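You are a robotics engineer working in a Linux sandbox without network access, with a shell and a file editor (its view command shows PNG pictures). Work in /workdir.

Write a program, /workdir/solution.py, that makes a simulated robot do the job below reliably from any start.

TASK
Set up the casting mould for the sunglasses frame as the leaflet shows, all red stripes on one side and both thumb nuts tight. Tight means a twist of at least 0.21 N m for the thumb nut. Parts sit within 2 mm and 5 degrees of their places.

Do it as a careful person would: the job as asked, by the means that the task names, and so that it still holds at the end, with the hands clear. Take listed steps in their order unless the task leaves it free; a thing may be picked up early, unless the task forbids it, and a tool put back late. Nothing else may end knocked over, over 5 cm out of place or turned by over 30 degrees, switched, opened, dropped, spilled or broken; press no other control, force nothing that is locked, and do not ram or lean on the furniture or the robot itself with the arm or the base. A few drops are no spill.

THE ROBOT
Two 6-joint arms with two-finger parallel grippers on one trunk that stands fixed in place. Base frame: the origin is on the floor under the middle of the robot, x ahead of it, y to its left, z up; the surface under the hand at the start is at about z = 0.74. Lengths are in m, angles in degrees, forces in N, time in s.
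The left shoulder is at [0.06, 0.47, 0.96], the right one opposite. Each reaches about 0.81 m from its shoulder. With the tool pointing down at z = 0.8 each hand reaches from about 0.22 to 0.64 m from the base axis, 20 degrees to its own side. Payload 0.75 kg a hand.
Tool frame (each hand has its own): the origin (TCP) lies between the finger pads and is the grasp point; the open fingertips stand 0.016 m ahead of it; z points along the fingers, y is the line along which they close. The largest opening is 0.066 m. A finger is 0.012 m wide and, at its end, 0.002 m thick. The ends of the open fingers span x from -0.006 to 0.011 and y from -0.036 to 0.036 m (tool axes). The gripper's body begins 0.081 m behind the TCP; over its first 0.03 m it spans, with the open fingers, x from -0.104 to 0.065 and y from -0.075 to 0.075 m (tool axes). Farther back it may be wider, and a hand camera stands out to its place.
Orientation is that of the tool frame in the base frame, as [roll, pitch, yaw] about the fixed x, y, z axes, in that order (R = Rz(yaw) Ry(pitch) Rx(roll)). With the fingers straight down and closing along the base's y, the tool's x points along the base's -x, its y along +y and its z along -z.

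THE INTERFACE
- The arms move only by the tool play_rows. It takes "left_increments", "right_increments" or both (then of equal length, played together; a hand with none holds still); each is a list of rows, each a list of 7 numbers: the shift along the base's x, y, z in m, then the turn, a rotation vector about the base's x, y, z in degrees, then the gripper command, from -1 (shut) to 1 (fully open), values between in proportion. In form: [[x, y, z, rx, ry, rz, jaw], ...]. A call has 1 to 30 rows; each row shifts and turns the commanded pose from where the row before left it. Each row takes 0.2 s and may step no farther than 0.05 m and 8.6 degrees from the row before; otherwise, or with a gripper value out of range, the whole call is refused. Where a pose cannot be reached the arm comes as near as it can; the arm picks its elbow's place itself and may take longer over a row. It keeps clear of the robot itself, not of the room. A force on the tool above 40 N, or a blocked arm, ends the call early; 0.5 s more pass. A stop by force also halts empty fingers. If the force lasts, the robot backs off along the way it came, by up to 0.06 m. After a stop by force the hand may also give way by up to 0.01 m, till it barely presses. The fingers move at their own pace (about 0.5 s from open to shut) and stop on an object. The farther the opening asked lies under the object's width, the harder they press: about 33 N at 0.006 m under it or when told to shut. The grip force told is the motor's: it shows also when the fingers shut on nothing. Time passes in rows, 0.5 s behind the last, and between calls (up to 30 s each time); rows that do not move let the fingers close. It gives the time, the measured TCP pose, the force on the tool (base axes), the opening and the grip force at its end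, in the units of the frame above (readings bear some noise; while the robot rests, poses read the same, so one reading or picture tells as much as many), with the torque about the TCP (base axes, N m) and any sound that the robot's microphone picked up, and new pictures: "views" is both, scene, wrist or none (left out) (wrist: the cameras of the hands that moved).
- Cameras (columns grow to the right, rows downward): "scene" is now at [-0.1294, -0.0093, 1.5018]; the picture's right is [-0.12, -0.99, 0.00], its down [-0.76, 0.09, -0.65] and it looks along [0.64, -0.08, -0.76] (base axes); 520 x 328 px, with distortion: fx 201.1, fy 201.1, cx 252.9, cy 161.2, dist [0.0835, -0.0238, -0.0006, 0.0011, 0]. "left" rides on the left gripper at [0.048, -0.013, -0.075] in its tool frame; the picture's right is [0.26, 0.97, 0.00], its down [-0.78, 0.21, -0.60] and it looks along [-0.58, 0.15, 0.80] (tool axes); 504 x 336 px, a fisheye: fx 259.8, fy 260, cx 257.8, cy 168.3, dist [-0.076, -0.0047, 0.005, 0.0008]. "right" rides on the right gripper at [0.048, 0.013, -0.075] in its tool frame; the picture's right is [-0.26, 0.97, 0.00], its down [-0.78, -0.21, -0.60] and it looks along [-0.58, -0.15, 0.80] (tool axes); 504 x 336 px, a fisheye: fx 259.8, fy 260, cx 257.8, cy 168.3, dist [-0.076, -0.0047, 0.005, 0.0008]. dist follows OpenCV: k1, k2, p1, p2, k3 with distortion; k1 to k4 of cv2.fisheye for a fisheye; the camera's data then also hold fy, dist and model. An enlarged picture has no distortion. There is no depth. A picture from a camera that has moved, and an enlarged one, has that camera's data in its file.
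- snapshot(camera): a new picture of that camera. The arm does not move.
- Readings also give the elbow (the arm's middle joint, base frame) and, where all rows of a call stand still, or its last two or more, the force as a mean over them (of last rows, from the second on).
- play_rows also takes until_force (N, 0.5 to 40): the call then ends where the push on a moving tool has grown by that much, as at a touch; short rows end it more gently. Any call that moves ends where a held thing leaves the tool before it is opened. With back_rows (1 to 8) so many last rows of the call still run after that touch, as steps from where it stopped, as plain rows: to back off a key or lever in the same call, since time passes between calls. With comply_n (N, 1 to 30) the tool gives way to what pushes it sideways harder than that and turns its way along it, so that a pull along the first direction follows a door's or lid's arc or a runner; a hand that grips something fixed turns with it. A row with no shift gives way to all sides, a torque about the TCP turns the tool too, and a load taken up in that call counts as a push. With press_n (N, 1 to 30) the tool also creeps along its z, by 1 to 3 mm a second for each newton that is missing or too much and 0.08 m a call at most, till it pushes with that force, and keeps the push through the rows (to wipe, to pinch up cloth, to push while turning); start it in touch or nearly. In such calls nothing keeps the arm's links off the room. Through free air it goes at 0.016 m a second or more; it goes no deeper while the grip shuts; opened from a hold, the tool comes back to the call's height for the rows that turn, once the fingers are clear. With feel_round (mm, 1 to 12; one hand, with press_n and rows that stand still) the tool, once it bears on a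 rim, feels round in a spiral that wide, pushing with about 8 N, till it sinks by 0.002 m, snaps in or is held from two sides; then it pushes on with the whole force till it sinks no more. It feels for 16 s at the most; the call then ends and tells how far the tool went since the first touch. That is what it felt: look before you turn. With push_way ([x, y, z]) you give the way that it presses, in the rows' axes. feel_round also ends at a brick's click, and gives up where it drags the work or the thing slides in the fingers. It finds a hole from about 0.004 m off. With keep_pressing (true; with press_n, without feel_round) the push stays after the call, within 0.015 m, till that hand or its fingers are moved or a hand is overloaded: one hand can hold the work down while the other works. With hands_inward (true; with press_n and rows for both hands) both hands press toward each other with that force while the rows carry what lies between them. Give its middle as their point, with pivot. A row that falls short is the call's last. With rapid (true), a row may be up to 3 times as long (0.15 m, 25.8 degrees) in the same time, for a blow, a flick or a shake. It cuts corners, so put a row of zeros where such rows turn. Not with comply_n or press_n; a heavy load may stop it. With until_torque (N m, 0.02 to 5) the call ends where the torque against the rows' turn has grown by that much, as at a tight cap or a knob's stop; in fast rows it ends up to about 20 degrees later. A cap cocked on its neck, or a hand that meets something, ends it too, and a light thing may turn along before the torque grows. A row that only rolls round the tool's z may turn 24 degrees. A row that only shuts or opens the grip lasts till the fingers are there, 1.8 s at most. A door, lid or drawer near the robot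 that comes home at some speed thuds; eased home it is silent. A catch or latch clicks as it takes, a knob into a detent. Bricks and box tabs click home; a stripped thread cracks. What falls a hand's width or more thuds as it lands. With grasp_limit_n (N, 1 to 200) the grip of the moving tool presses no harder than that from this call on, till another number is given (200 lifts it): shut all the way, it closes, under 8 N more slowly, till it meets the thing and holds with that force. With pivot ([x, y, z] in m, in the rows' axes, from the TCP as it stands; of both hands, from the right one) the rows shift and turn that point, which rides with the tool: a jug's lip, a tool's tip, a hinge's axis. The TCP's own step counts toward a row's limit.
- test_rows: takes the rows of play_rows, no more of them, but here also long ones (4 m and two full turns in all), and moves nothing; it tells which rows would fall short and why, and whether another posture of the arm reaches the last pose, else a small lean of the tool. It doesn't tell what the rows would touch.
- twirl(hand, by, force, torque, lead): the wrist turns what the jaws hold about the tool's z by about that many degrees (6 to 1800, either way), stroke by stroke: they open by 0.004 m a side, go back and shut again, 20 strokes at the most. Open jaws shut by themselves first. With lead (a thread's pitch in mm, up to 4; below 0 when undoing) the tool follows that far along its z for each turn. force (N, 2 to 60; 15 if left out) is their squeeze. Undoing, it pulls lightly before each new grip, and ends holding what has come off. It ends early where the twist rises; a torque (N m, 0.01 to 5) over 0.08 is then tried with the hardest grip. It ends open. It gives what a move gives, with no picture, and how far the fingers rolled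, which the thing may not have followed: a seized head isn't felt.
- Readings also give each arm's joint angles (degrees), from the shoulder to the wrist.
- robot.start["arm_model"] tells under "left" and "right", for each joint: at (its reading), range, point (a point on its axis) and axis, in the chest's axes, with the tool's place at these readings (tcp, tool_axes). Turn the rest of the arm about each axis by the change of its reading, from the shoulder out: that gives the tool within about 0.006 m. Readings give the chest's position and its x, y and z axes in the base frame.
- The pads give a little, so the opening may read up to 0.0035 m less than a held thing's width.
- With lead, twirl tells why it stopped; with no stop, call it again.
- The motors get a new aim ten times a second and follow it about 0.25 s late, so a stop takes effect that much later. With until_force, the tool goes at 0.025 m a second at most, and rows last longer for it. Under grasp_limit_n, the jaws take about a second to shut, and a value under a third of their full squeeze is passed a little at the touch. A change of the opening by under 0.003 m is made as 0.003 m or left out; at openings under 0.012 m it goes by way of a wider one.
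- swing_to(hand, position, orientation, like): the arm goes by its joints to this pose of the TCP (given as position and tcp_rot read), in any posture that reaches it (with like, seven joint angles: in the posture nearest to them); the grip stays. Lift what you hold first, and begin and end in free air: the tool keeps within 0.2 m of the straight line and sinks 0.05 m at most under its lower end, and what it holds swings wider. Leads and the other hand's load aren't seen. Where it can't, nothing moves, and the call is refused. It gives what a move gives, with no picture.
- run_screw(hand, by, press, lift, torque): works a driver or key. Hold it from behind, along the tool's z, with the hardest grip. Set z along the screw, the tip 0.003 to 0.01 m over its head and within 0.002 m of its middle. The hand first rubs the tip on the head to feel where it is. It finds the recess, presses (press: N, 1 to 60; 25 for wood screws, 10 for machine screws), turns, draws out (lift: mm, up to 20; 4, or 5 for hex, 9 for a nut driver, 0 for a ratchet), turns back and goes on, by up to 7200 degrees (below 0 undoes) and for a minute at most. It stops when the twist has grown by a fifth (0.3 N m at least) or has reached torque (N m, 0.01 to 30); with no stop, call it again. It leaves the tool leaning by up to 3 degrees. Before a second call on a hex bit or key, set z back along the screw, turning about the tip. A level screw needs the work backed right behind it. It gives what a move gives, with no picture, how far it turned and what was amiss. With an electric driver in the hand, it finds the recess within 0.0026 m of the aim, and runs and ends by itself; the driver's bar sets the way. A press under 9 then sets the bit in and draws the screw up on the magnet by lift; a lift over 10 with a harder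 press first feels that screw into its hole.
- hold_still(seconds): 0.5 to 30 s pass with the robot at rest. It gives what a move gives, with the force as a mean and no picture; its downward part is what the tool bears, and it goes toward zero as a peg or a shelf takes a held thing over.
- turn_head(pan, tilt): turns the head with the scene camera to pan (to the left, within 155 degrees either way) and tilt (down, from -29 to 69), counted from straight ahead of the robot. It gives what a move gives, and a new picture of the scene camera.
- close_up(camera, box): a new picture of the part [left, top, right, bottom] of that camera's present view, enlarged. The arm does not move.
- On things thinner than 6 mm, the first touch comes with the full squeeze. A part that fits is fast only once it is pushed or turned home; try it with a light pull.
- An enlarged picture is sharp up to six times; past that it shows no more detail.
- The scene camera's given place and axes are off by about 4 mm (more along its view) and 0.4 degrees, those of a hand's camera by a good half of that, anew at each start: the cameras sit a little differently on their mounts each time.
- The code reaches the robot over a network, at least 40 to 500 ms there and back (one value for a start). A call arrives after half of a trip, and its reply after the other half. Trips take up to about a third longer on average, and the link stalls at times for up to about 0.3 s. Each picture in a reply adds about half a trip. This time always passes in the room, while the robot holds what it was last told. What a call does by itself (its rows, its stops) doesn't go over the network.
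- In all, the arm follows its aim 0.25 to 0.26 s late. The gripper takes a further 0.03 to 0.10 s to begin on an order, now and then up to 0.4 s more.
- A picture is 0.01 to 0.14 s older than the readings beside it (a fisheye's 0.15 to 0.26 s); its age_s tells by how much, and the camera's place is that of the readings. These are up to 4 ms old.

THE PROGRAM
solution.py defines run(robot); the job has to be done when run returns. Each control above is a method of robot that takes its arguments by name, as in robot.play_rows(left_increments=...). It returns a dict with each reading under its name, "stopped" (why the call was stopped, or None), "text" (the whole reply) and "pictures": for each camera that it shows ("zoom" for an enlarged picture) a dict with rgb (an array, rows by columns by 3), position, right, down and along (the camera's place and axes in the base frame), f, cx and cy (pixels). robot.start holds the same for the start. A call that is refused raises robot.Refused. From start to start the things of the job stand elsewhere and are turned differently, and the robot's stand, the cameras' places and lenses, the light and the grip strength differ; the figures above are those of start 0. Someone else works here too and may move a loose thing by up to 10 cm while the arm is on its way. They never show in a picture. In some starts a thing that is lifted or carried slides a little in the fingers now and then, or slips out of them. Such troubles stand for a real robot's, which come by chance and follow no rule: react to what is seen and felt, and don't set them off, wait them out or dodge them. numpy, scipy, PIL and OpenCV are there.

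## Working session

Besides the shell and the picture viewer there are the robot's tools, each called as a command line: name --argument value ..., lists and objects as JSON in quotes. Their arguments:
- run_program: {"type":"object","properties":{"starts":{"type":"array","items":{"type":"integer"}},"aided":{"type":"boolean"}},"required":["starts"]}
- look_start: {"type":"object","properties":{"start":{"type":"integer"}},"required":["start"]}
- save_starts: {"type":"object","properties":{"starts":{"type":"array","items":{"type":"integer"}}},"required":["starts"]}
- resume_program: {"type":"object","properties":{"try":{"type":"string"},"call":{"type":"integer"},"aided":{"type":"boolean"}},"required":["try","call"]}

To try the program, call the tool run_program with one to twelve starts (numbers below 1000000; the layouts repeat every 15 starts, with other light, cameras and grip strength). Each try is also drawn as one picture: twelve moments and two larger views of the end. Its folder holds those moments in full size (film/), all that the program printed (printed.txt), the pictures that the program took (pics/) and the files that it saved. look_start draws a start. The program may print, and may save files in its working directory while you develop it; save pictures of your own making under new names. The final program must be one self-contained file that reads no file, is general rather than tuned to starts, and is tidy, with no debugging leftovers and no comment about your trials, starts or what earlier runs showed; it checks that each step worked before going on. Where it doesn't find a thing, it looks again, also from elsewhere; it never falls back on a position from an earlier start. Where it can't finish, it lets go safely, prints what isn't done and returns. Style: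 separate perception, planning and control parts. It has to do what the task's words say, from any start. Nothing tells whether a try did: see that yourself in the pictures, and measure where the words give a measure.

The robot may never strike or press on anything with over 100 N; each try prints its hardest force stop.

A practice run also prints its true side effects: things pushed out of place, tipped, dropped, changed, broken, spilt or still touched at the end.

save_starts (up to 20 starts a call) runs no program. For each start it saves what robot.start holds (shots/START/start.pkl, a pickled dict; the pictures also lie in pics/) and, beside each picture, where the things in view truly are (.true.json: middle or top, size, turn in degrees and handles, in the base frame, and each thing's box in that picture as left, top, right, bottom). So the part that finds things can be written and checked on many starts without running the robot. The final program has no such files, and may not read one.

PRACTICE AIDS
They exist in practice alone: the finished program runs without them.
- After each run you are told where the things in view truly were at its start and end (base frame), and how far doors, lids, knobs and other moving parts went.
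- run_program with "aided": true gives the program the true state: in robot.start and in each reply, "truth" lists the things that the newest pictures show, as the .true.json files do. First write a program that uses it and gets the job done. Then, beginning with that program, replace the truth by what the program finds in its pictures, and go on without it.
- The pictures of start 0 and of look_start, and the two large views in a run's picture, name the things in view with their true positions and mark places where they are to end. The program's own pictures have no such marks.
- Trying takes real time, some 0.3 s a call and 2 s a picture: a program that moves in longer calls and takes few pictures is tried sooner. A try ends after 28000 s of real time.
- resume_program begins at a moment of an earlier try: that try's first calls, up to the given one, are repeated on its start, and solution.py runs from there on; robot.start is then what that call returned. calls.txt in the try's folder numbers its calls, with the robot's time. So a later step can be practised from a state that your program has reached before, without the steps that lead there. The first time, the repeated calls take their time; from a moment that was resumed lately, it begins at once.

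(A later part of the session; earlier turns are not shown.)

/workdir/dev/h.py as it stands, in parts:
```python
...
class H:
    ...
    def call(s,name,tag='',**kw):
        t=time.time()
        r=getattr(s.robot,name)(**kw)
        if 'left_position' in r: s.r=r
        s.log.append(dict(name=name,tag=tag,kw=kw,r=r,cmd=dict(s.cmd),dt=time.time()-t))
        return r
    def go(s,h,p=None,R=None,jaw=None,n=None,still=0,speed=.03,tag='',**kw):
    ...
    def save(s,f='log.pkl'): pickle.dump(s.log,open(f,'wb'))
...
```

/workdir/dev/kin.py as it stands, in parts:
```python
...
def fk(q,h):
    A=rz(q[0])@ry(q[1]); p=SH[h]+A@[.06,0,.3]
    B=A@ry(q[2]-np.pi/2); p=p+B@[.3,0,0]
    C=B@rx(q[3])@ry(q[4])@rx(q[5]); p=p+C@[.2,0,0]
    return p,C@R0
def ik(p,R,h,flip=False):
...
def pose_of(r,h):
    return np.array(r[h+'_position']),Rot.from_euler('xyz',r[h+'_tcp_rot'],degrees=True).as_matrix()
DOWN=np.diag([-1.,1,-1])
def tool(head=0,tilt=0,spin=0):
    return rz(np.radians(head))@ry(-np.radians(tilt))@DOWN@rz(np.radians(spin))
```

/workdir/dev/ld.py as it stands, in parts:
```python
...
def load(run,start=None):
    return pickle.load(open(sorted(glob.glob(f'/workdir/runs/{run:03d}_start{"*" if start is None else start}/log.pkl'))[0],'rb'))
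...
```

```bash
cd /workdir; cat dev/ld.py dev/fit.py dev/solid.py dev/ba.py; cat solution.py
```

```text
import pickle,glob,cv2,numpy as np
from PIL import Image
np.set_printoptions(precision=3,suppress=True,linewidth=200)
def load(run,start=None):
    return pickle.load(open(sorted(glob.glob(f'/workdir/runs/{run:03d}_start{"*" if start is None else start}/log.pkl'))[0],'rb'))
def pics(L):
    return [(e.get('tag',''),k,p,e) for e in L for k,p in e['r'].get('pictures',{}).items()]
def mont(ims,out='/workdir/v/a.png',cols=3,scale=1,labels=None):
    w=max(i.shape[1] for i in ims);h=max(i.shape[0] for i in ims);rows=(len(ims)+cols-1)//cols
    M=np.zeros((h*rows,w*cols,3),np.uint8)
    for k,i in enumerate(ims):
        i=np.ascontiguousarray(i).copy()
        if i.ndim==2: i=np.dstack([i]*3)
        if labels: cv2.putText(i,str(labels[k]),(4,14),0,.45,(255,0,255),1)
        M[(k//cols)*h:(k//cols)*h+i.shape[0],(k%cols)*w:(k%cols)*w+i.shape[1]]=i
    if scale!=1: M=cv2.resize(M,None,fx=scale,fy=scale,interpolation=cv2.INTER_AREA if scale<1 else cv2.INTER_CUBIC)
    Image.fromarray(M).save(out)
def plot(series,W=520,Hh=300,title=''):
    im=np.full((Hh,W,3),255,np.uint8);X=np.concatenate([s[0] for s in series]);Y=np.concatenate([s[1] for s in series])
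    x0,x1,y0,y1=X.min(),X.max()+1e-9,Y.min(),Y.max()+1e-9
    cols=[(220,0,0),(0,140,0),(0,0,220),(200,120,0),(160,0,160),(0,150,150)]
    for k,(x,y) in enumerate(series):
        p=np.c_[10+(np.array(x)-x0)/(x1-x0)*(W-20),Hh-10-(np.array(y)-y0)/(y1-y0)*(Hh-35)].astype(np.int32)
        cv2.polylines(im,[p],False,cols[k%6],1)
        for a in p: cv2.circle(im,tuple(map(int,a)),1,cols[k%6],-1)
    cv2.putText(im,'%s x %.3g..%.3g y %.3g..%.3g'%(title,x0,x1,y0,y1),(4,14),0,.42,(0,0,0));return im
import numpy as np, cv2
from scipy.spatial.transform import Rotation as Rot
from kin import *
from h import project
def T(R=np.eye(3),p=(0,0,0)):
    M=np.eye(4);M[:3,:3]=R;M[:3,3]=p;return M
def camT(c):
    R=np.stack([c['right'],c['down'],c['along']],1);u,_,v=np.linalg.svd(R);return T(u@v,c['position'])
def withT(c,M):
    c=dict(c);c['right'],c['down'],c['along']=M[:3,0],M[:3,1],M[:3,2];c['position']=M[:3,3];return c
def app(M,P): return P@M[:3,:3].T+M[:3,3]
def expT(x): return T(Rot.from_rotvec(x[3:]).as_matrix(),x[:3])
def loop(xy,z,step=.002):
    xy=np.asarray(xy,float);a=xy;b=np.roll(xy,-1,0);P=[];D=[]
    for p,q in zip(a,b):
        l=np.linalg.norm(q-p);n=max(1,int(round(l/step)))
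        for k in range(n): P.append([*(p+(q-p)*(k+.5)/n),z]);D.append([*(q-p)/l,0])
    return np.array(P),np.array(D)
def circ(x,y,r,n=24): a=np.arange(n)*2*np.pi/n; r=r/np.cos(np.pi/n); return np.c_[x+r*np.cos(a),y+r*np.sin(a)]
def rrect(w,h,r,n=4,x=0,y=0):
    o=[]
    for k,(sx,sy) in enumerate([(1,1),(-1,1),(-1,-1),(1,-1)]):
        for a in (np.linspace(0,np.pi/2,n+1) if r else [0])+np.array(k*np.pi/2): o.append([x+sx*(w/2-r)+r*np.cos(a),y+sy*(h/2-r)+r*np.sin(a)])
    return np.array(o)
def cat(ls): return tuple(np.concatenate(x) for x in zip(*ls))
def profiles(img,uv,n,reach):
    s=np.arange(-reach-1,reach+2,dtype=np.float32);t=np.c_[-n[:,1],n[:,0]];acc=0
    for k in(-1,0,1):
        g=(uv+k*t)[:,None,:]+s[None,:,None]*n[:,None,:];g=g.astype(np.float32)
        acc=acc+cv2.remap(img,g[...,0],g[...,1],cv2.INTER_LINEAR,borderMode=cv2.BORDER_REPLICATE)
    d=(acc[:,2:]-acc[:,:-2])/6
    return np.sqrt((d*d).sum(-1))
def fitcam(c,edges,M0=None,reaches=(30,20,12,8,5,3,3),dark=0):
    """camera pose from world edges; edges(campos)->(P,D)"""
    img=cv2.GaussianBlur(c['rgb'].astype(np.float32),(0,0),.7);M=camT(c) if M0 is None else M0
    Hh,W=img.shape[:2]; fing=cv2.dilate(cv2.morphologyEx((img.max(2)<dark).astype(np.uint8),cv2.MORPH_OPEN,np.ones((13,13))),np.ones((9,9)))
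    for reach in reaches:
        P,D=edges(M[:3,3]);cc=withT(c,M);uv=project(cc,P);t=project(cc,P+1e-4*D)-uv;t/=np.linalg.norm(t,axis=1)[:,None]+1e-12;n=np.c_[-t[:,1],t[:,0]]
        ok=(uv[:,0]>3)&(uv[:,0]<W-4)&(uv[:,1]>3)&(uv[:,1]<Hh-4)&((P-M[:3,3])@M[:3,2]>.01)
        ok[ok]=fing[uv[ok,1].astype(int),uv[ok,0].astype(int)]==0
        P,uv,n=P[ok],uv[ok],n[ok];g=profiles(img,uv,n,reach);s=np.arange(-reach,reach+1)
        pk=(g[:,1:-1]>=g[:,:-2])&(g[:,1:-1]>g[:,2:])&(g[:,1:-1]>2)
        off=s[1:-1]+.5*(g[:,:-2]-g[:,2:])/np.minimum(g[:,:-2]-2*g[:,1:-1]+g[:,2:],-1e-6);st=np.minimum(g[:,1:-1],15)*pk;off=off*pk
        J=np.stack([((project(withT(c,M@expT(e*1e-5)),P)-uv)*n).sum(1)/1e-5 for e in np.eye(6)],1)
        x=np.zeros(6)
        for sig in np.geomspace(reach/1.5,max(reach/6,.6),8):
            r=off-(J@x)[:,None];w=st*np.exp(-.5*(r/sig)**2);tot=w.sum(1);tgt=(w*off).sum(1)/(tot+1e-9);wi=tot/(tot+2)
            x=np.linalg.solve((J.T*wi)@J+np.diag([1e4]*3+[1e2]*3),(J.T*wi)@tgt)
        M=M@expT(x)
    res=tgt-J@x
    return M,dict(n=len(P),inl=wi.mean(),rms=np.sqrt((wi*res**2).sum()/wi.sum()))
def draw(c,P,M=None,scale=1,col=(255,0,255)):
    im=cv2.resize(c['rgb'],None,fx=scale,fy=scale,interpolation=cv2.INTER_CUBIC)
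    uv=(project(c if M is None else withT(c,M),P)+.5)*scale-.5
    for u,v in uv:
        if 0<=u<im.shape[1]-1 and 0<=v<im.shape[0]-1: im[int(round(v)),int(round(u))]=col
    return im
def rectify(c,M,F,x0,x1,y0,y1,z,res=1e-4):
    X,Y=np.meshgrid(np.arange(x0,x1,res),np.arange(y1,y0,-res));P=app(F,np.c_[X.ravel(),Y.ravel(),np.full(X.size,z)])
    uv=project(withT(c,M),P).reshape(*X.shape,2).astype(np.float32)
    return cv2.remap(c['rgb'],uv[...,0],uv[...,1],cv2.INTER_CUBIC)
def grid(im,x0,y1,res,step=.01):
    im=im.copy()
    for x in np.arange(np.ceil(x0/step)*step,x0+im.shape[1]*res,step):
        u=int(round((x-x0)/res)); im[::4,min(u,im.shape[1]-1)]=(255,0,0); cv2.putText(im,'%d'%round(x*1e3),(u+2,10),0,.35,(255,0,0))
    for y in np.arange(np.floor(y1/step)*step,y1-im.shape[0]*res,-step):
        v=int(round((y1-y)/res)); im[min(v,im.shape[0]-1),::4]=(255,0,0); cv2.putText(im,'%d'%round(y*1e3),(2,v-2),0,.35,(255,0,0))
    return im
import numpy as np, cv2
from scipy.spatial import ConvexHull
MM=1e-3
def unit(v): return v/(np.linalg.norm(v,axis=-1,keepdims=True)+1e-12)
def circle(r,x=0,y=0,n=32):
    a=(np.arange(n)+.5)*2*np.pi/n; r=r*(1+(np.pi/n)**2/4); return np.c_[x+r*np.cos(a),y+r*np.sin(a)]
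def box(w,h,r=0,x=0,y=0):
    arc=np.linspace(0,np.pi/2,5) if r else np.zeros(1)
    return np.array([[x+sx*(w/2-r)+r*np.cos(a+k*np.pi/2),y+sy*(h/2-r)+r*np.sin(a+k*np.pi/2)] for k,(sx,sy) in enumerate([(1,1),(-1,1),(-1,-1),(1,-1)]) for a in arc])
def grown(o,d):
    t=unit(np.roll(o,-1,0)-o);n=np.c_[t[:,1],-t[:,0]];m=np.roll(n,1,0)
    return o+d*(n+m)/(1+(n*m).sum(1))[:,None]
class Solid:
    def __init__(s,step=2.0,counts=None):
        s.step=step;s.e=[];s.hulls=[];s.counts=counts;s.used=[]
    def _edges(s,a,b,n1,n2,use):
        l=np.linalg.norm(b-a,axis=1)
        if s.counts is None: n=np.diff(np.floor(np.r_[0,np.cumsum(l)]/s.step+.5)).astype(int) if use=='ring' else np.round(l/s.step).astype(int)
        else: n=s.counts[len(s.used)]
        s.used.append(n)
        i=np.repeat(np.arange(len(a)),n);f=(np.arange(n.sum())-np.repeat(np.cumsum(n)-n,n)+.5)/n[i]
        s.e.append(((a[i]+(b-a)[i]*f[:,None])*MM,unit(b-a)[i],n1[i],n2[i]))
    def loft(s,rings,hole=False,skip=(),hull=True,caps=(-1,1)):
        V=np.array([np.c_[o,np.full(len(o),z)] for o,z in rings]);W=np.roll(V,-1,1)
        N=unit(np.cross(W[:-1]-V[:-1]+W[1:]-V[1:],V[1:]-V[:-1]))*(-1 if hole else 1)
        cap=lambda z:np.tile([0,0,float(z)],(1,V.shape[1],1))
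        F=np.concatenate([cap(caps[0]),N,cap(caps[1])])
        for k in range(len(V)):
            if k not in skip: s._edges(V[k],W[k],F[k],F[k+1],'ring')
        if not hole:
            for k in range(len(N)): s._edges(V[k],V[k+1],np.roll(N[k],1,0),N[k],'side')
            if hull: s.hulls.append(V.reshape(-1,3)*MM)
        return s
    def prism(s,o,z0,z1,top=0,bottom=0,**kw):
        r=([(grown(o,-bottom),z0),(o,z0+bottom)] if bottom else [(o,z0)])+([(o,z1-top),(grown(o,-top),z1)] if top else [(o,z1)])
        return s.loft(r,**kw)
    def turned(s,prof,x=0,y=0,**kw): return s.loft([(circle(r,x,y),z) for r,z in prof],**kw)
    def opening(s,o,z,chamfer=0):
        r=[(o,z-chamfer-1),(o,z-chamfer)]+([(grown(o,chamfer),z)] if chamfer else [])
        return s.loft(r,hole=True,skip=(0,))
    def mark(s,o,z):
        V=np.c_[o,np.full(len(o),z)];up=np.tile([0,0,1.],(len(o),1));s._edges(V,np.roll(V,-1,0),up,up*.5,'ring');return s
    def done(s,planes=True):
        s.P,s.D,s.N1,s.N2=(np.concatenate(x) for x in zip(*s.e))
        s.sharp=(s.N1*s.N2).sum(1)<.87
        if planes: s.planes=[np.unique(np.round(ConvexHull(h).equations,6),axis=0) for h in s.hulls]
        return s
    def visible(s,eye):
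        v=unit(eye-s.P);a=(s.N1*v).sum(1)>0;b=(s.N2*v).sum(1)>0
        i=np.flatnonzero((a^b)|(a&b&s.sharp))
        return i[~s.hides(s.P[i],eye)] if len(s.hulls)>1 else i
    def hides(s,P,eye,margin=-2.5e-4):
        out=np.zeros(len(P),bool)
        for E in s.planes:
            a=P@E[:,:3].T+E[:,3]-margin;b=E[:,:3]@eye+E[:,3]-margin;d=a-b;t=a/np.where(np.abs(d)<1e-12,1e-12,d)
            out|=np.where(d>0,t,0).max(1).clip(0)<np.where(d<=0,t,1).min(1).clip(max=1)
        return out
"""bundle adjustment of shape parameters, object poses and camera corrections on edges"""
from fit import *; from solid import *
def fingermask(c,dark=42):
    m=(cv2.GaussianBlur(c['rgb'],(0,0),1.2).max(2)<dark).astype(np.uint8)
    k=max(7,int(c['f']/28))|1
    return cv2.dilate(cv2.morphologyEx(m,cv2.MORPH_OPEN,np.ones((k,k))),np.ones((k+2,k+2)))
def bundle(views,build,th,D,reaches=(6,4,3,3),fixed=(),prior=None,camfree=True,verbose=True,minsig=.6):
    """views: [(pic,group)], build(th,counts)->[(Solid,T)], D: group->4x4 correction"""
    th=dict(th);keys=[k for k in th if k not in fixed];groups=sorted({g for c,g in views},key=str);nk=len(keys)
    imgs=[(cv2.GaussianBlur(c['rgb'].astype(np.float32),(0,0),.6),fingermask(c)) for c,g in views];th0=dict(th)
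    for reach in reaches:
        S=build(th,None);cn=[s.used for s,_ in S];WP=lambda S:[app(F,s.P) for s,F in S];W0=WP(S)
        dW=[[(a-b)/.01 for a,b in zip(WP(build({**th,k:th[k]+.01},cn)),W0)] for k in keys]
        rows=[]
        for (c,g),(img,fm) in zip(views,imgs):
            M=camT(c)@D[g];cc=withT(c,M);Hh,Wd=img.shape[:2];Ps=[];Ds=[];dP=[]
            for j,(s,F) in enumerate(S):
                i=s.visible(app(np.linalg.inv(F),M[:3,3]))
                for j2,(s2,F2) in enumerate(S):
                    if j2!=j and len(i): Fi=np.linalg.inv(F2);i=i[~s2.hides(app(Fi,W0[j][i]),app(Fi,M[:3,3]))]
                Ps.append(W0[j][i]);Ds.append(s.D[i]@F[:3,:3].T);dP.append(np.array([d[j][i] for d in dW]).reshape(nk,len(i),3))
            P=np.concatenate(Ps);Dd=np.concatenate(Ds);dP=np.concatenate(dP,1)
            uv=project(cc,P);t=unit(project(cc,P+1e-4*Dd)-uv);n=np.c_[-t[:,1],t[:,0]]
            ok=(uv[:,0]>3)&(uv[:,0]<Wd-4)&(uv[:,1]>3)&(uv[:,1]<Hh-4)&(unit(P-M[:3,3])@M[:3,2]>.3)
            ok[ok]=fm[uv[ok,1].astype(int),uv[ok,0].astype(int)]==0
            P,uv,n,dP=P[ok],uv[ok],n[ok],dP[:,ok]
            if len(P)<5: continue
            gr=profiles(img,uv,n,reach);s_=np.arange(-reach,reach+1)
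            pk=(gr[:,1:-1]>=gr[:,:-2])&(gr[:,1:-1]>gr[:,2:])&(gr[:,1:-1]>1.5)
            off=(s_[1:-1]+.5*(gr[:,:-2]-gr[:,2:])/np.minimum(gr[:,:-2]-2*gr[:,1:-1]+gr[:,2:],-1e-6))*pk;st=np.minimum(gr[:,1:-1],12)*pk
            G=np.stack([((project(cc,P+e*1e-5)-uv)*n).sum(1)/1e-5 for e in np.eye(3)],1)
            J=np.zeros((len(P),nk+6*len(groups)));J[:,:nk]=(dP*G).sum(2).T
            if camfree:
                Gc=G@M[:3,:3];Pc=app(np.linalg.inv(M),P);o=nk+6*groups.index(g);J[:,o:o+3]=-Gc;J[:,o+3:o+6]=-np.cross(Pc,Gc)
            rows.append((J,off,st,np.full(len(P),groups.index(g))))
        J,off,st,gi=(np.concatenate(x) for x in zip(*rows));x=np.zeros(J.shape[1])
        pw=np.r_[[1/(prior or {}).get(k,1.)**2 for k in keys],np.tile([2e4]*3+[3e2]*3,len(groups))]
        for sig in np.geomspace(reach/1.5,max(reach/6,minsig),8):
            r=off-(J@x)[:,None];w=st*np.exp(-.5*(r/sig)**2);tot=w.sum(1);tgt=(w*off).sum(1)/(tot+1e-9);wi=tot/(tot+2)
            A=(J.T*wi)@J+np.diag(pw);x=np.linalg.solve(A,(J.T*wi)@tgt)
        for i,k in enumerate(keys): th[k]+=x[i]
        for i,g in enumerate(groups): D[g]=D[g]@expT(x[nk+6*i:nk+6*i+6])
    res=tgt-J@x;C=np.sqrt(np.diag(np.linalg.inv(A)))
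    q={g:(int((gi==i).sum()),wi[gi==i].mean() if (gi==i).any() else 0,np.sqrt((wi*res**2)[gi==i].sum()/(wi[gi==i].sum()+1e-9)),C[nk+6*i:nk+6*i+6]) for i,g in enumerate(groups)}
    if verbose: print(' '.join('%s=%.2f(%.2f)'%(k,th[k],C[i]) for i,k in enumerate(keys)),'| inl %.2f rms %.2f'%(wi.mean(),np.sqrt((wi*res**2).sum()/wi.sum())))
    return th,D,q
def overlay(c,S,D=np.eye(4),scale=1):
    M=camT(c)@D;Ps=[]
    for j,(s,F) in enumerate(S):
        P=app(F,s.P[s.visible(app(np.linalg.inv(F),M[:3,3]))])
        for j2,(s2,F2) in enumerate(S):
            if j2!=j and len(P): Fi=np.linalg.inv(F2);P=P[~s2.hides(app(Fi,P),app(Fi,M[:3,3]))]
        Ps.append(P)
    P=np.concatenate(Ps);return draw(c,P[(P-M[:3,3])@M[:3,2]>0.005],M,scale)
def FR(x,y,yaw,z=740): return T(rz(np.radians(yaw)),np.array([x,y,z])*MM)
def bolster(t,cn=None):
    s=Solid(2,cn).prism(box(248,90,t['br']),0,t['bt'],top=t['bc'])
    for sx in(-1,1):
        s.turned([(t['sr'],t['bt']),(t['sr'],70-t['sc']),(t['sr']-t['sc'],70)],sx*t['sx'],0,caps=(1,1))
        s.opening(circle(t['hr'],sx*t['hx'],t['hy']),t['bt'],t['hc'])
    s.mark(box(t['rw'],t['rh'],0,t['rx'],t['ry']),t['bt'])
    return s.done(cn is None)
import sys; sys.path.insert(0,'/workdir/dev')
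from h import *
def run(robot):
    s=H(robot)
    try: body(s)
    finally: s.save()
def jrows(s,h,qs,tag):
    rows=[];p0,R0_=s.cmd[h]
    for q in qs:
        p,R=fk(q,h);rows.append(list(p-p0)+list(Rot.from_matrix(R@R0_.T).as_rotvec(degrees=True))+[1]);p0,R0_=p,R
    s.cmd[h]=(p0,R0_)
    return s.call('play_rows',tag=tag,**{h+'_increments':rows})
def body(s):
    s.go('left',[.25,.45,1.1],DOWN)
    h='right'
    s.go(h,[.47,-.12,.87],tool(40,15,0),tag='big')
    q=ik(*s.cmd[h],h)
    for j,step,n in((0,.05,20),(1,.1,28),(2,.1,22),(3,.1,20),(4,.07,20)):
        for sg,m in((1,n//2+4),(-1,n+4),(1,n//2)):
            for k in range(m):
                q=q.copy();q[j]+=np.radians(sg*step);jrows(s,h,[q],'j%d'%j)
    A=np.radians([.6,1.8,1.3,1,.8,1])
    for k in range(12):
        q1=q+np.radians(np.random.default_rng(k).uniform(-1,1,6))
        jrows(s,h,[q1+A*(-1)**i*(1-i/12) for i in range(13)],'dither')
```

```bash
cd /workdir/dev; cat c4.py c5.py; python3 -c "
from ld import *; from kin import *
L=load(9)
h='right'
print(L[3]['r']['text'])
for e in L[2:60]:
    r=e['r'];p,R=pose_of(r,h);qc=ik(*e['cmd'][h],h);qm=ik(p,R,h)
    print(e['tag'],'%.2f'%r['time'],np.round(np.degrees(qm-qc),2),np.round((p-e['cmd'][h][0])*1e3,1),r[h+'_contact_force'],r[h+'_ft_torque'])
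"
```

```text
from ld import *; from fit import *; from c3 import fkall,grav
def qest(r,h):
    q0=q_of(r,h);q=q0.copy();p,R=pose_of(r,h);el=np.array(r[h+'_elbow'])
    for it in range(2):
        O,A,pp,RR=fkall(q,h);Jv=np.cross(A,pp-O).T;Je=np.cross(A,O[2]-O).T*[1,1,0,0,0,0]
        J=np.vstack([Jv/1e-4,Je/1e-4,A.T/1.7e-3,np.eye(6)/1.7e-3]);e=np.r_[(p-pp)/1e-4,(el-O[2])/1e-4,Rot.from_matrix(R@RR.T).as_rotvec()/1.7e-3,(q0-q)/1.7e-3]
        q=q+np.linalg.lstsq(J,e,rcond=None)[0]
    return q,e
def tau(r,h,q):
    O,A,pp,RR=fkall(q,h);return np.cross(A,pp-O)@r[h+'_contact_force']+A@r[h+'_ft_torque']
if __name__=='__main__':
    L=load(9);h='right';ims=[]
    for j in range(5):
        E=[e for e in L if e.get('tag')=='j%d'%j]
        Q=np.array([qest(e['r'],h)[0] for e in E]);C=np.array([ik(*e['cmd'][h],h) for e in E]);Tq=np.array([tau(e['r'],h,q) for e,q in zip(E,Q)])
        ims.append(plot([(np.degrees(C[:,j]),np.degrees(Q[:,j]))],title='j%d'%j))
        k=np.polyfit((C-Q)[:,j],Tq[:,j],1);print(j,'kp',k,'zero at cmd-q',np.degrees(-k[1]/k[0]),'res',np.std(Tq[:,j]-np.polyval(k,(C-Q)[:,j])),'tau range',Tq[:,j].min(),Tq[:,j].max(),qest(E[3]['r'],h)[1])
    print(grav(Q[0],h))
    for e in L:
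        if e.get('tag')=='dither': q=qest(e['r'],h)[0];print(np.degrees(q-ik(*e['cmd'][h],h)),(pose_of(e['r'],h)[0]-e['cmd'][h][0])*1e3)
    mont(ims)
from c4 import *
np.set_printoptions(precision=2,suppress=True,linewidth=220)
L=load(9);h='right'
for j,sl in((0,slice(0,26)),(3,slice(0,26)),(4,slice(0,26))):
    E=[e for e in L if e.get('tag')=='j%d'%j][sl]
    C0=ik(*E[0]['cmd'][h],h)
    for e in E:
        q=qest(e['r'],h)[0];c=ik(*e['cmd'][h],h)
        print(j,'%.2f'%np.degrees(c-C0)[j],np.degrees(q-C0),tau(e['r'],h,q),'%.1f'%e['r']['time'])
time: 8.3
left_position: [0.2529, 0.4479, 1.1075]
left_tcp_rot: [-179.0, -0.3, 180.0]
left_contact_force: [4.5, -1.8, -1.9]
left_ft_torque: [0.03, -0.21, 0.1]
left_width: 0.0659
left_grasp_force: 0.0
left_joint angles: [5.4, -30.2, 0.0, 109.1, 1.1, 101.4, 5.6]
left_elbow: [-0.0391, 0.4788, 1.2491]
right_position: [0.4668, -0.1245, 0.8694]
right_tcp_rot: [179.8, 15.1, -140.2]
right_contact_force: [-12.7, -11.9, -0.1]
right_ft_torque: [0.23, -0.17, -0.04]
right_width: 0.0659
right_grasp_force: 0.1
right_joint angles: [40.3, 31.6, 0.0, 82.4, 0.1, 50.9, 0.3]
right_elbow: [0.219, -0.335, 1.1841]
right joints allow a turn about the tool's z of: [170.0, -170.0]
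chest position: [0.0, -0.0, 0.9599]
chest axes: [[1.0, 0.0, 0.0], [0.0, 1.0, 0.0], [0.0, 0.0, 1.0]]
head pan, tilt: [1.9, 57.9]
big 7.50 [-0.46 -1.07  2.14  0.5  -0.87 -0.27] [-3.5 -6.8 -1.4] [-11.5, -9.8, 1.9] [-0.21, 0.22, 0.01]
j0 8.30 [-0.27 -0.98  1.88  0.26 -1.   -0.18] [-2.9 -4.9 -0.6] [-12.7, -11.9, -0.1] [0.23, -0.17, -0.04]
j0 9.30 [-0.29 -0.95  1.82  0.28 -0.97 -0.26] [-2.7 -4.8 -0.6] [-7.8, -8.1, 0.4] [0.15, -0.06, -0.01]
j0 10.20 [-0.21 -0.91  1.76  0.27 -0.96 -0.23] [-3.  -4.2 -0.7] [-9.5, -10.1, 0.3] [0.23, -0.15, 0.01]
j0 11.10 [-0.24 -0.88  1.72  0.27 -0.94 -0.21] [-2.7 -4.3 -0.7] [-9.8, -8.7, 0.5] [0.2, -0.14, 0.0]
j0 12.00 [-0.14 -0.84  1.67  0.22 -0.93 -0.03] [-3.1 -3.6 -0.8] [-5.5, -4.7, 1.5] [0.03, 0.12, 0.01]
j0 12.90 [-0.17 -0.84  1.68  0.21 -0.95 -0.01] [-2.9 -3.8 -0.9] [-7.3, -7.3, 1.0] [0.17, -0.09, 0.0]
j0 13.80 [-0.22 -0.82  1.66  0.25 -0.94 -0.13] [-2.6 -4.1 -0.9] [-6.5, -7.5, 0.8] [0.17, -0.1, -0.03]
j0 14.80 [-0.18 -0.78  1.59  0.18 -0.91  0.1 ] [-2.5 -3.8 -0.9] [-2.2, -2.2, 1.1] [0.05, 0.06, -0.03]
j0 15.70 [-0.19 -0.77  1.61  0.17 -0.94  0.14] [-2.4 -3.9 -1.1] [-7.0, -6.0, 1.3] [0.14, -0.04, 0.0]
j0 16.60 [-0.24 -0.7   1.4   0.27 -0.6  -0.2 ] [-2.4 -4.1 -0.9] [-11.6, -11.4, -0.6] [0.14, -0.22, 0.01]
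j0 17.50 [-0.28 -0.69  1.37  0.27 -0.58 -0.19] [-2.1 -4.3 -0.8] [-10.5, -9.3, -0.2] [0.12, -0.25, -0.03]
j0 18.40 [-0.13 -0.75  1.38  0.27 -0.54 -0.19] [-3.1 -3.4 -0.4] [-10.9, -10.8, 0.4] [0.15, -0.25, 0.02]
j0 19.40 [-0.15 -0.75  1.37  0.26 -0.42 -0.16] [-3.2 -3.7 -0.4] [-11.9, -10.9, -1.0] [0.18, -0.19, 0.03]
j0 20.30 [-0.19 -0.73  1.32  0.29 -0.39 -0.27] [-2.9 -3.9 -0.3] [-11.0, -10.1, 0.3] [0.19, -0.21, 0.04]
j0 21.20 [-0.1  -0.68  1.14  0.24 -0.26 -0.1 ] [-3.  -3.   0.1] [-12.3, -11.8, -0.3] [0.21, -0.21, 0.05]
j0 22.10 [-0.06 -0.65  1.09  0.28 -0.24 -0.23] [-3.2 -2.6  0.1] [-4.2, -5.1, 2.2] [-0.04, 0.01, 0.05]
j0 23.00 [-0.   -0.64  1.07  0.27 -0.23 -0.22] [-3.5 -2.1  0.1] [-6.4, -5.1, 1.6] [-0.01, -0.01, 0.01]
j0 23.90 [ 0.04 -0.62  1.05  0.28 -0.24 -0.23] [-3.7 -1.8 -0. ] [-5.8, -5.3, 2.5] [-0.05, 0.01, -0.01]
j0 24.80 [ 0.09 -0.61  1.06  0.28 -0.25 -0.23] [-4.  -1.4 -0.1] [-2.7, -1.1, 2.1] [-0.12, 0.05, 0.01]
j0 25.70 [ 0.01 -0.56  1.    0.32 -0.24 -0.39] [-3.4 -1.8 -0.2] [-4.4, -1.5, 1.5] [-0.16, 0.06, 0.05]
j0 26.60 [ 0.01 -0.55  0.99  0.34 -0.25 -0.44] [-3.5 -1.7 -0.3] [2.3, 2.8, 4.1] [-0.23, 0.16, 0.01]
j0 27.60 [ 0.05 -0.56  1.08  0.34 -0.32 -0.46] [-3.9 -1.5 -0.6] [1.5, 2.4, 3.6] [-0.22, 0.19, -0.01]
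j0 28.70 [ 0.1  -0.58  1.23  0.34 -0.55 -0.46] [-4.2 -1.2 -1.1] [4.1, 3.9, 4.1] [-0.26, 0.23, 0.0]
j0 29.60 [-0.02 -0.59  1.55  0.29 -0.96 -0.3 ] [-3.7 -2.3 -2.4] [-0.5, 2.2, 1.4] [-0.23, 0.1, 0.07]
j0 30.50 [-0.06 -0.56  1.5   0.45 -0.95 -0.49] [-3.6 -2.2 -2.5] [4.7, 5.2, 3.2] [-0.24, 0.2, 0.02]
j0 31.40 [-0.03 -0.56  1.56  0.46 -1.   -0.51] [-3.9 -2.  -2.7] [-0.3, 1.3, 2.1] [-0.17, 0.1, 0.01]
j0 32.40 [ 0.03 -0.57  1.58  0.43 -1.02 -0.39] [-4.2 -1.8 -2.8] [-0.1, 0.7, 1.0] [-0.03, -0.02, 0.04]
j0 33.30 [-0.04 -0.58  1.64  0.46 -1.07 -0.52] [-4.  -2.2 -3. ] [-0.1, 0.3, 1.1] [-0.07, -0.04, 0.0]
j0 34.20 [-0.   -0.58  1.67  0.43 -1.09 -0.42] [-4.2 -2.  -3.1] [1.6, 0.8, 0.5] [-0.08, 0.0, 0.04]
j0 35.10 [ 0.04 -0.58  1.69  0.44 -1.12 -0.43] [-4.5 -1.8 -3.2] [0.9, 1.6, 1.1] [-0.08, 0.0, 0.01]
j0 36.00 [ 0.11 -0.53  1.55  0.11 -0.92 -0.01] [-4.3 -1.9 -3. ] [-3.1, -2.8, -0.1] [0.2, -0.16, -0.01]
j0 36.90 [ 0.14 -0.52  1.55  0.11 -0.93 -0.03] [-4.5 -1.7 -3.1] [-2.8, -1.9, 0.8] [0.2, -0.12, -0.01]
j0 37.90 [ 0.18 -0.53  1.57  0.12 -0.94 -0.04] [-4.8 -1.4 -3.1] [-2.2, -2.8, 0.4] [0.2, -0.1, 0.01]
j0 38.80 [ 0.23 -0.53  1.57  0.12 -0.94 -0.04] [-5.1 -1.  -3.1] [-2.9, -1.7, 0.5] [0.18, -0.13, 0.01]
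j0 39.70 [ 0.27 -0.53  1.57  0.12 -0.94 -0.06] [-5.3 -0.8 -3.1] [-6.1, -4.6, -0.5] [0.23, -0.16, -0.02]
j0 40.60 [ 0.16 -0.46  1.47  0.14 -0.91 -0.13] [-4.4 -1.3 -3.2] [1.8, 2.6, 1.8] [0.02, -0.02, -0.04]
j0 41.50 [ 0.16 -0.47  1.52  0.12 -0.95 -0.06] [-4.5 -1.4 -3.4] [0.9, 2.1, 0.9] [0.01, -0.03, -0.09]
j0 42.40 [ 0.11 -0.53  1.63  0.16 -1.   -0.18] [-4.5 -1.9 -3.4] [-3.4, -1.3, -0.5] [0.17, -0.24, -0.03]
j0 43.40 [ 0.04 -0.53  1.62  0.16 -1.   -0.2 ] [-4.1 -2.4 -3.4] [-2.4, -1.5, -0.1] [0.15, -0.16, -0.01]
j0 44.20 [-0.01 -0.48  1.51  0.16 -0.84 -0.2 ] [-3.8 -2.7 -3.4] [-2.7, -2.2, 1.0] [0.07, -0.08, -0.01]
j0 45.20 [-0.06 -0.46  1.49  0.17 -0.83 -0.21] [-3.4 -3.1 -3.4] [-2.6, -2.3, 0.1] [0.05, -0.05, 0.01]
j0 46.20 [-0.11 -0.46  1.49  0.17 -0.83 -0.21] [-3.1 -3.4 -3.4] [-2.7, -3.1, 1.1] [0.09, -0.06, -0.03]
j0 47.10 [-0.16 -0.52  1.6   0.17 -0.99 -0.21] [-2.8 -3.8 -3.4] [-7.1, -6.7, -0.3] [0.18, -0.15, 0.01]
j0 48.00 [-0.14 -0.5   1.57  0.11 -0.97 -0.  ] [-2.8 -3.7 -3.4] [-6.4, -5.7, 1.1] [0.13, -0.1, -0.01]
j0 49.00 [-0.16 -0.52  1.59  0.1  -0.97  0.03] [-2.7 -3.9 -3.3] [-2.3, -2.2, 0.5] [0.13, 0.01, 0.02]
j0 49.90 [-0.21 -0.51  1.6   0.1  -0.99  0.03] [-2.4 -4.3 -3.4] [-1.7, -2.4, -0.3] [0.05, -0.02, 0.0]
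j0 50.80 [-0.2  -0.45  1.48  0.08 -0.84  0.09] [-2.4 -4.2 -3.5] [3.4, 1.8, 0.9] [-0.02, 0.15, -0.02]
j0 51.70 [-0.08 -0.44  1.51  0.02 -0.87  0.3 ] [-3.1 -3.5 -3.7] [-1.3, -2.7, -0.2] [0.21, -0.12, 0.0]
j1 52.60 [-0.07 -0.55  1.54  0.02 -0.88  0.31] [-3.1 -3.4 -2.8] [-1.0, -2.4, 0.9] [0.08, 0.06, 0.01]
j1 53.60 [-0.06 -0.63  1.52  0.02 -0.89  0.32] [-3.  -3.2 -1.9] [0.8, -1.4, 2.3] [-0.1, 0.23, -0.03]
j1 54.50 [-0.07 -0.7   1.42  0.19 -0.53 -0.28] [-3.6 -3.3 -1.1] [-9.5, -8.3, -0.6] [0.17, -0.26, 0.0]
j1 55.40 [-0.07 -0.8   1.42  0.19 -0.53 -0.28] [-3.5 -3.2 -0.1] [-5.2, -4.1, 1.6] [-0.16, 0.03, 0.01]
j1 56.30 [-0.11 -0.92  1.5   0.33 -0.68 -0.41] [-3.3 -3.   0.7] [-4.8, -3.2, 2.9] [-0.26, 0.19, 0.01]
j1 57.20 [-0.11 -0.98  1.45  0.33 -0.77 -0.41] [-2.8 -2.6  1.6] [-3.8, -2.8, 3.4] [-0.24, 0.18, -0.01]
j1 58.10 [-0.09 -1.06  1.44  0.32 -0.88 -0.38] [-2.4 -2.1  2.6] [-2.9, -2.8, 2.8] [-0.11, 0.05, 0.02]
j1 59.00 [-0.13 -1.13  1.55  0.33 -0.92 -0.43] [-2.5 -2.5  2.6] [-3.3, -2.4, 4.0] [-0.22, 0.16, -0.01]
j1 59.90 [-0.13 -1.22  1.57  0.33 -0.95 -0.43] [-2.4 -2.4  3.4] [-3.3, -2.1, 4.0] [-0.24, 0.14, -0.01]
```

```bash
cd /workdir; cat > solution.py <<'EOF'
import sys; sys.path.insert(0,'/workdir/dev')
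from h import *
def run(robot):
    s=H(robot); t0=time.time()
    try: body(s)
    finally:
        s.log[0]['wall']=(t0,time.time()); s.save()
def jrows(s,h,qs,tag):
    rows=[];p0,R0_=s.cmd[h]
    for q in qs:
        p,R=fk(q,h);rows.append(list(p-p0)+list(Rot.from_matrix(R@R0_.T).as_rotvec(degrees=True))+[1]);p0,R0_=p,R
    s.cmd[h]=(p0,R0_)
    return s.call('play_rows',tag=tag,**{h+'_increments':rows})
def body(s):
    s.go('left',[.25,.45,1.1],DOWN)
    h='right'; P=np.array([.47,-.12,.87]); R=tool(40,15,0)
    s.go(h,P,R,tag='big')
    for k in range(8): s.call('hold_still',tag='hold',seconds=.8)
    for k in range(12): s.go(h,tag='zero')
    for k in range(12): s.go(h,s.cmd[h][0]+[0,0,1e-5*(-1)**k],tag='tiny')
    for k in range(12): s.go(h,s.cmd[h][0]+[0,0,5e-4*(-1)**k],tag='half')
    s.go(h,P+[0,0,.04],R)
    for k in range(25): s.go(h,s.cmd[h][0]-[0,0,2e-3],tag='down2')
    s.go(h,P+[0,0,.04],R)
    for k in range(10): s.go(h,s.cmd[h][0]-[0,0,5e-3],tag='down5')
    for k in range(6):
        s.go(h,P+[0,0,.04],R); s.go(h,P,R,tag='repeat')
    for k in range(6):
        s.go(h,P+[0,0,.04],R); s.go(h,P,R,n=10,tag='repeatslow')
    q=ik(P,R,h)
    A=np.radians([.6,1.2,1.0,1,.8,1])
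    for k in range(10):
        q1=q+np.radians(np.random.default_rng(k).uniform(-1,1,6))
        jrows(s,h,[q1]+[q1+A*(-1)**i*(1-i/10) for i in range(11)],'dither')
EOF
```

```text
(no output)
```

run_program --starts '[12,3]'

```text
start 12: the program ran to its end; ended at 155 s after 117 calls; force stops 0; side effects: none; picture: runs/010_start12/film.png
truly, at the start (base frame, m): cavity plate middle [0.504, 0.232, 0.766], turned -101.0 degrees; cover plate middle [0.599, 0.212, 0.765], turned -101.0 degrees; clamp bar middle [0.678, 0.197, 0.763], turned -101.0 degrees; blue lens core middle [0.457, -0.449, 0.763], turned -90.0 degrees; yellow lens core middle [0.462, -0.315, 0.763], turned -176.0 degrees; nose core middle [0.501, -0.228, 0.75], turned 140.0 degrees; vent riser middle [0.637, -0.297, 0.767], turned -90.0 degrees; thick washer middle [0.571, -0.339, 0.761], turned -90.0 degrees; vent riser middle [0.681, -0.499, 0.762], turned 101.0 degrees; pouring funnel middle [0.557, -0.524, 0.752], turned -6.0 degrees; thumb nut middle [0.633, -0.456, 0.759], turned -110.0 degrees; thumb nut middle [0.413, -0.389, 0.75], turned 91.0 degrees; bolster plate middle [0.579, -0.095, 0.775], turned -90.0 degrees; right mould parts board middle [0.549, -0.375, 0.751], turned -90.0 degrees; left mould parts board middle [0.588, 0.215, 0.749], turned -101.0 degrees
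truly, at the end (base frame, m): cavity plate middle [0.504, 0.232, 0.766], turned -101.0 degrees; cover plate middle [0.599, 0.212, 0.765], turned -101.0 degrees; clamp bar middle [0.678, 0.197, 0.763], turned -101.0 degrees; blue lens core middle [0.457, -0.449, 0.763], turned -90.0 degrees; yellow lens core middle [0.462, -0.315, 0.763], turned -176.0 degrees; nose core middle [0.501, -0.228, 0.75], turned 140.0 degrees; hinge insert middle [0.637, -0.235, 0.745], turned 115.0 degrees; thick washer middle [0.571, -0.283, 0.761], turned -90.0 degrees; vent riser middle [0.637, -0.297, 0.767], turned -90.0 degrees; hinge insert middle [0.581, -0.242, 0.751], turned -127.0 degrees; thick washer middle [0.571, -0.339, 0.761], turned -90.0 degrees; pouring funnel middle [0.557, -0.524, 0.752], turned -6.0 degrees; thumb nut middle [0.633, -0.456, 0.759], turned -110.0 degrees; thumb nut middle [0.413, -0.389, 0.75], turned 91.0 degrees; bolster plate middle [0.579, -0.095, 0.775], turned -90.0 degrees; right mould parts board middle [0.549, -0.375, 0.751], turned -90.0 degrees

start 3: the program ran to its end; ended at 146 s after 117 calls; force stops 0; side effects: none; picture: runs/010_start3/film.png
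truly, at the start (base frame, m): cavity plate middle [0.506, 0.233, 0.766], turned -91.0 degrees; cover plate middle [0.603, 0.232, 0.765], turned -91.0 degrees; clamp bar middle [0.683, 0.231, 0.763], turned -91.0 degrees; blue lens core middle [0.474, -0.376, 0.763], turned 35.0 degrees; yellow lens core middle [0.462, -0.251, 0.763], turned -90.0 degrees; nose core middle [0.498, -0.409, 0.763], turned -137.0 degrees; hinge insert middle [0.493, -0.19, 0.751], turned -125.0 degrees; core pin middle [0.502, -0.458, 0.754], turned -30.0 degrees; thick washer middle [0.576, -0.233, 0.761], turned -90.0 degrees; vent riser middle [0.696, -0.193, 0.762], turned -26.0 degrees; hinge insert middle [0.519, -0.264, 0.756], turned -90.0 degrees; core pin middle [0.713, -0.242, 0.754], turned 163.0 degrees; thick washer middle [0.576, -0.289, 0.761], turned -90.0 degrees; vent riser middle [0.553, -0.457, 0.762], turned -153.0 degrees; pouring funnel middle [0.642, -0.325, 0.767], turned -90.0 degrees; thumb nut middle [0.554, -0.35, 0.759], turned 36.0 degrees
truly, at the end (base frame, m): cavity plate middle [0.506, 0.233, 0.766], turned -91.0 degrees; cover plate middle [0.603, 0.232, 0.765], turned -91.0 degrees; clamp bar middle [0.683, 0.231, 0.763], turned -91.0 degrees; blue lens core middle [0.474, -0.376, 0.763], turned 35.0 degrees; yellow lens core middle [0.462, -0.251, 0.763], turned -90.0 degrees; nose core middle [0.498, -0.409, 0.763], turned -137.0 degrees; hinge insert middle [0.493, -0.19, 0.751], turned -125.0 degrees; guide pin middle [0.585, -0.193, 0.751], turned 141.0 degrees; thick washer middle [0.576, -0.233, 0.761], turned -90.0 degrees; hinge insert middle [0.519, -0.264, 0.756], turned -90.0 degrees; guide pin middle [0.519, -0.346, 0.756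], turned -90.0 degrees; thick washer middle [0.576, -0.289, 0.761], turned -90.0 degrees; vent riser middle [0.553, -0.457, 0.762], turned -153.0 degrees; pouring funnel middle [0.642, -0.325, 0.767], turned -90.0 degrees; thumb nut middle [0.554, -0.35, 0.759], turned 36.0 degrees; thumb nut middle [0.599, -0.436, 0.759], turned -11.0 degrees
```

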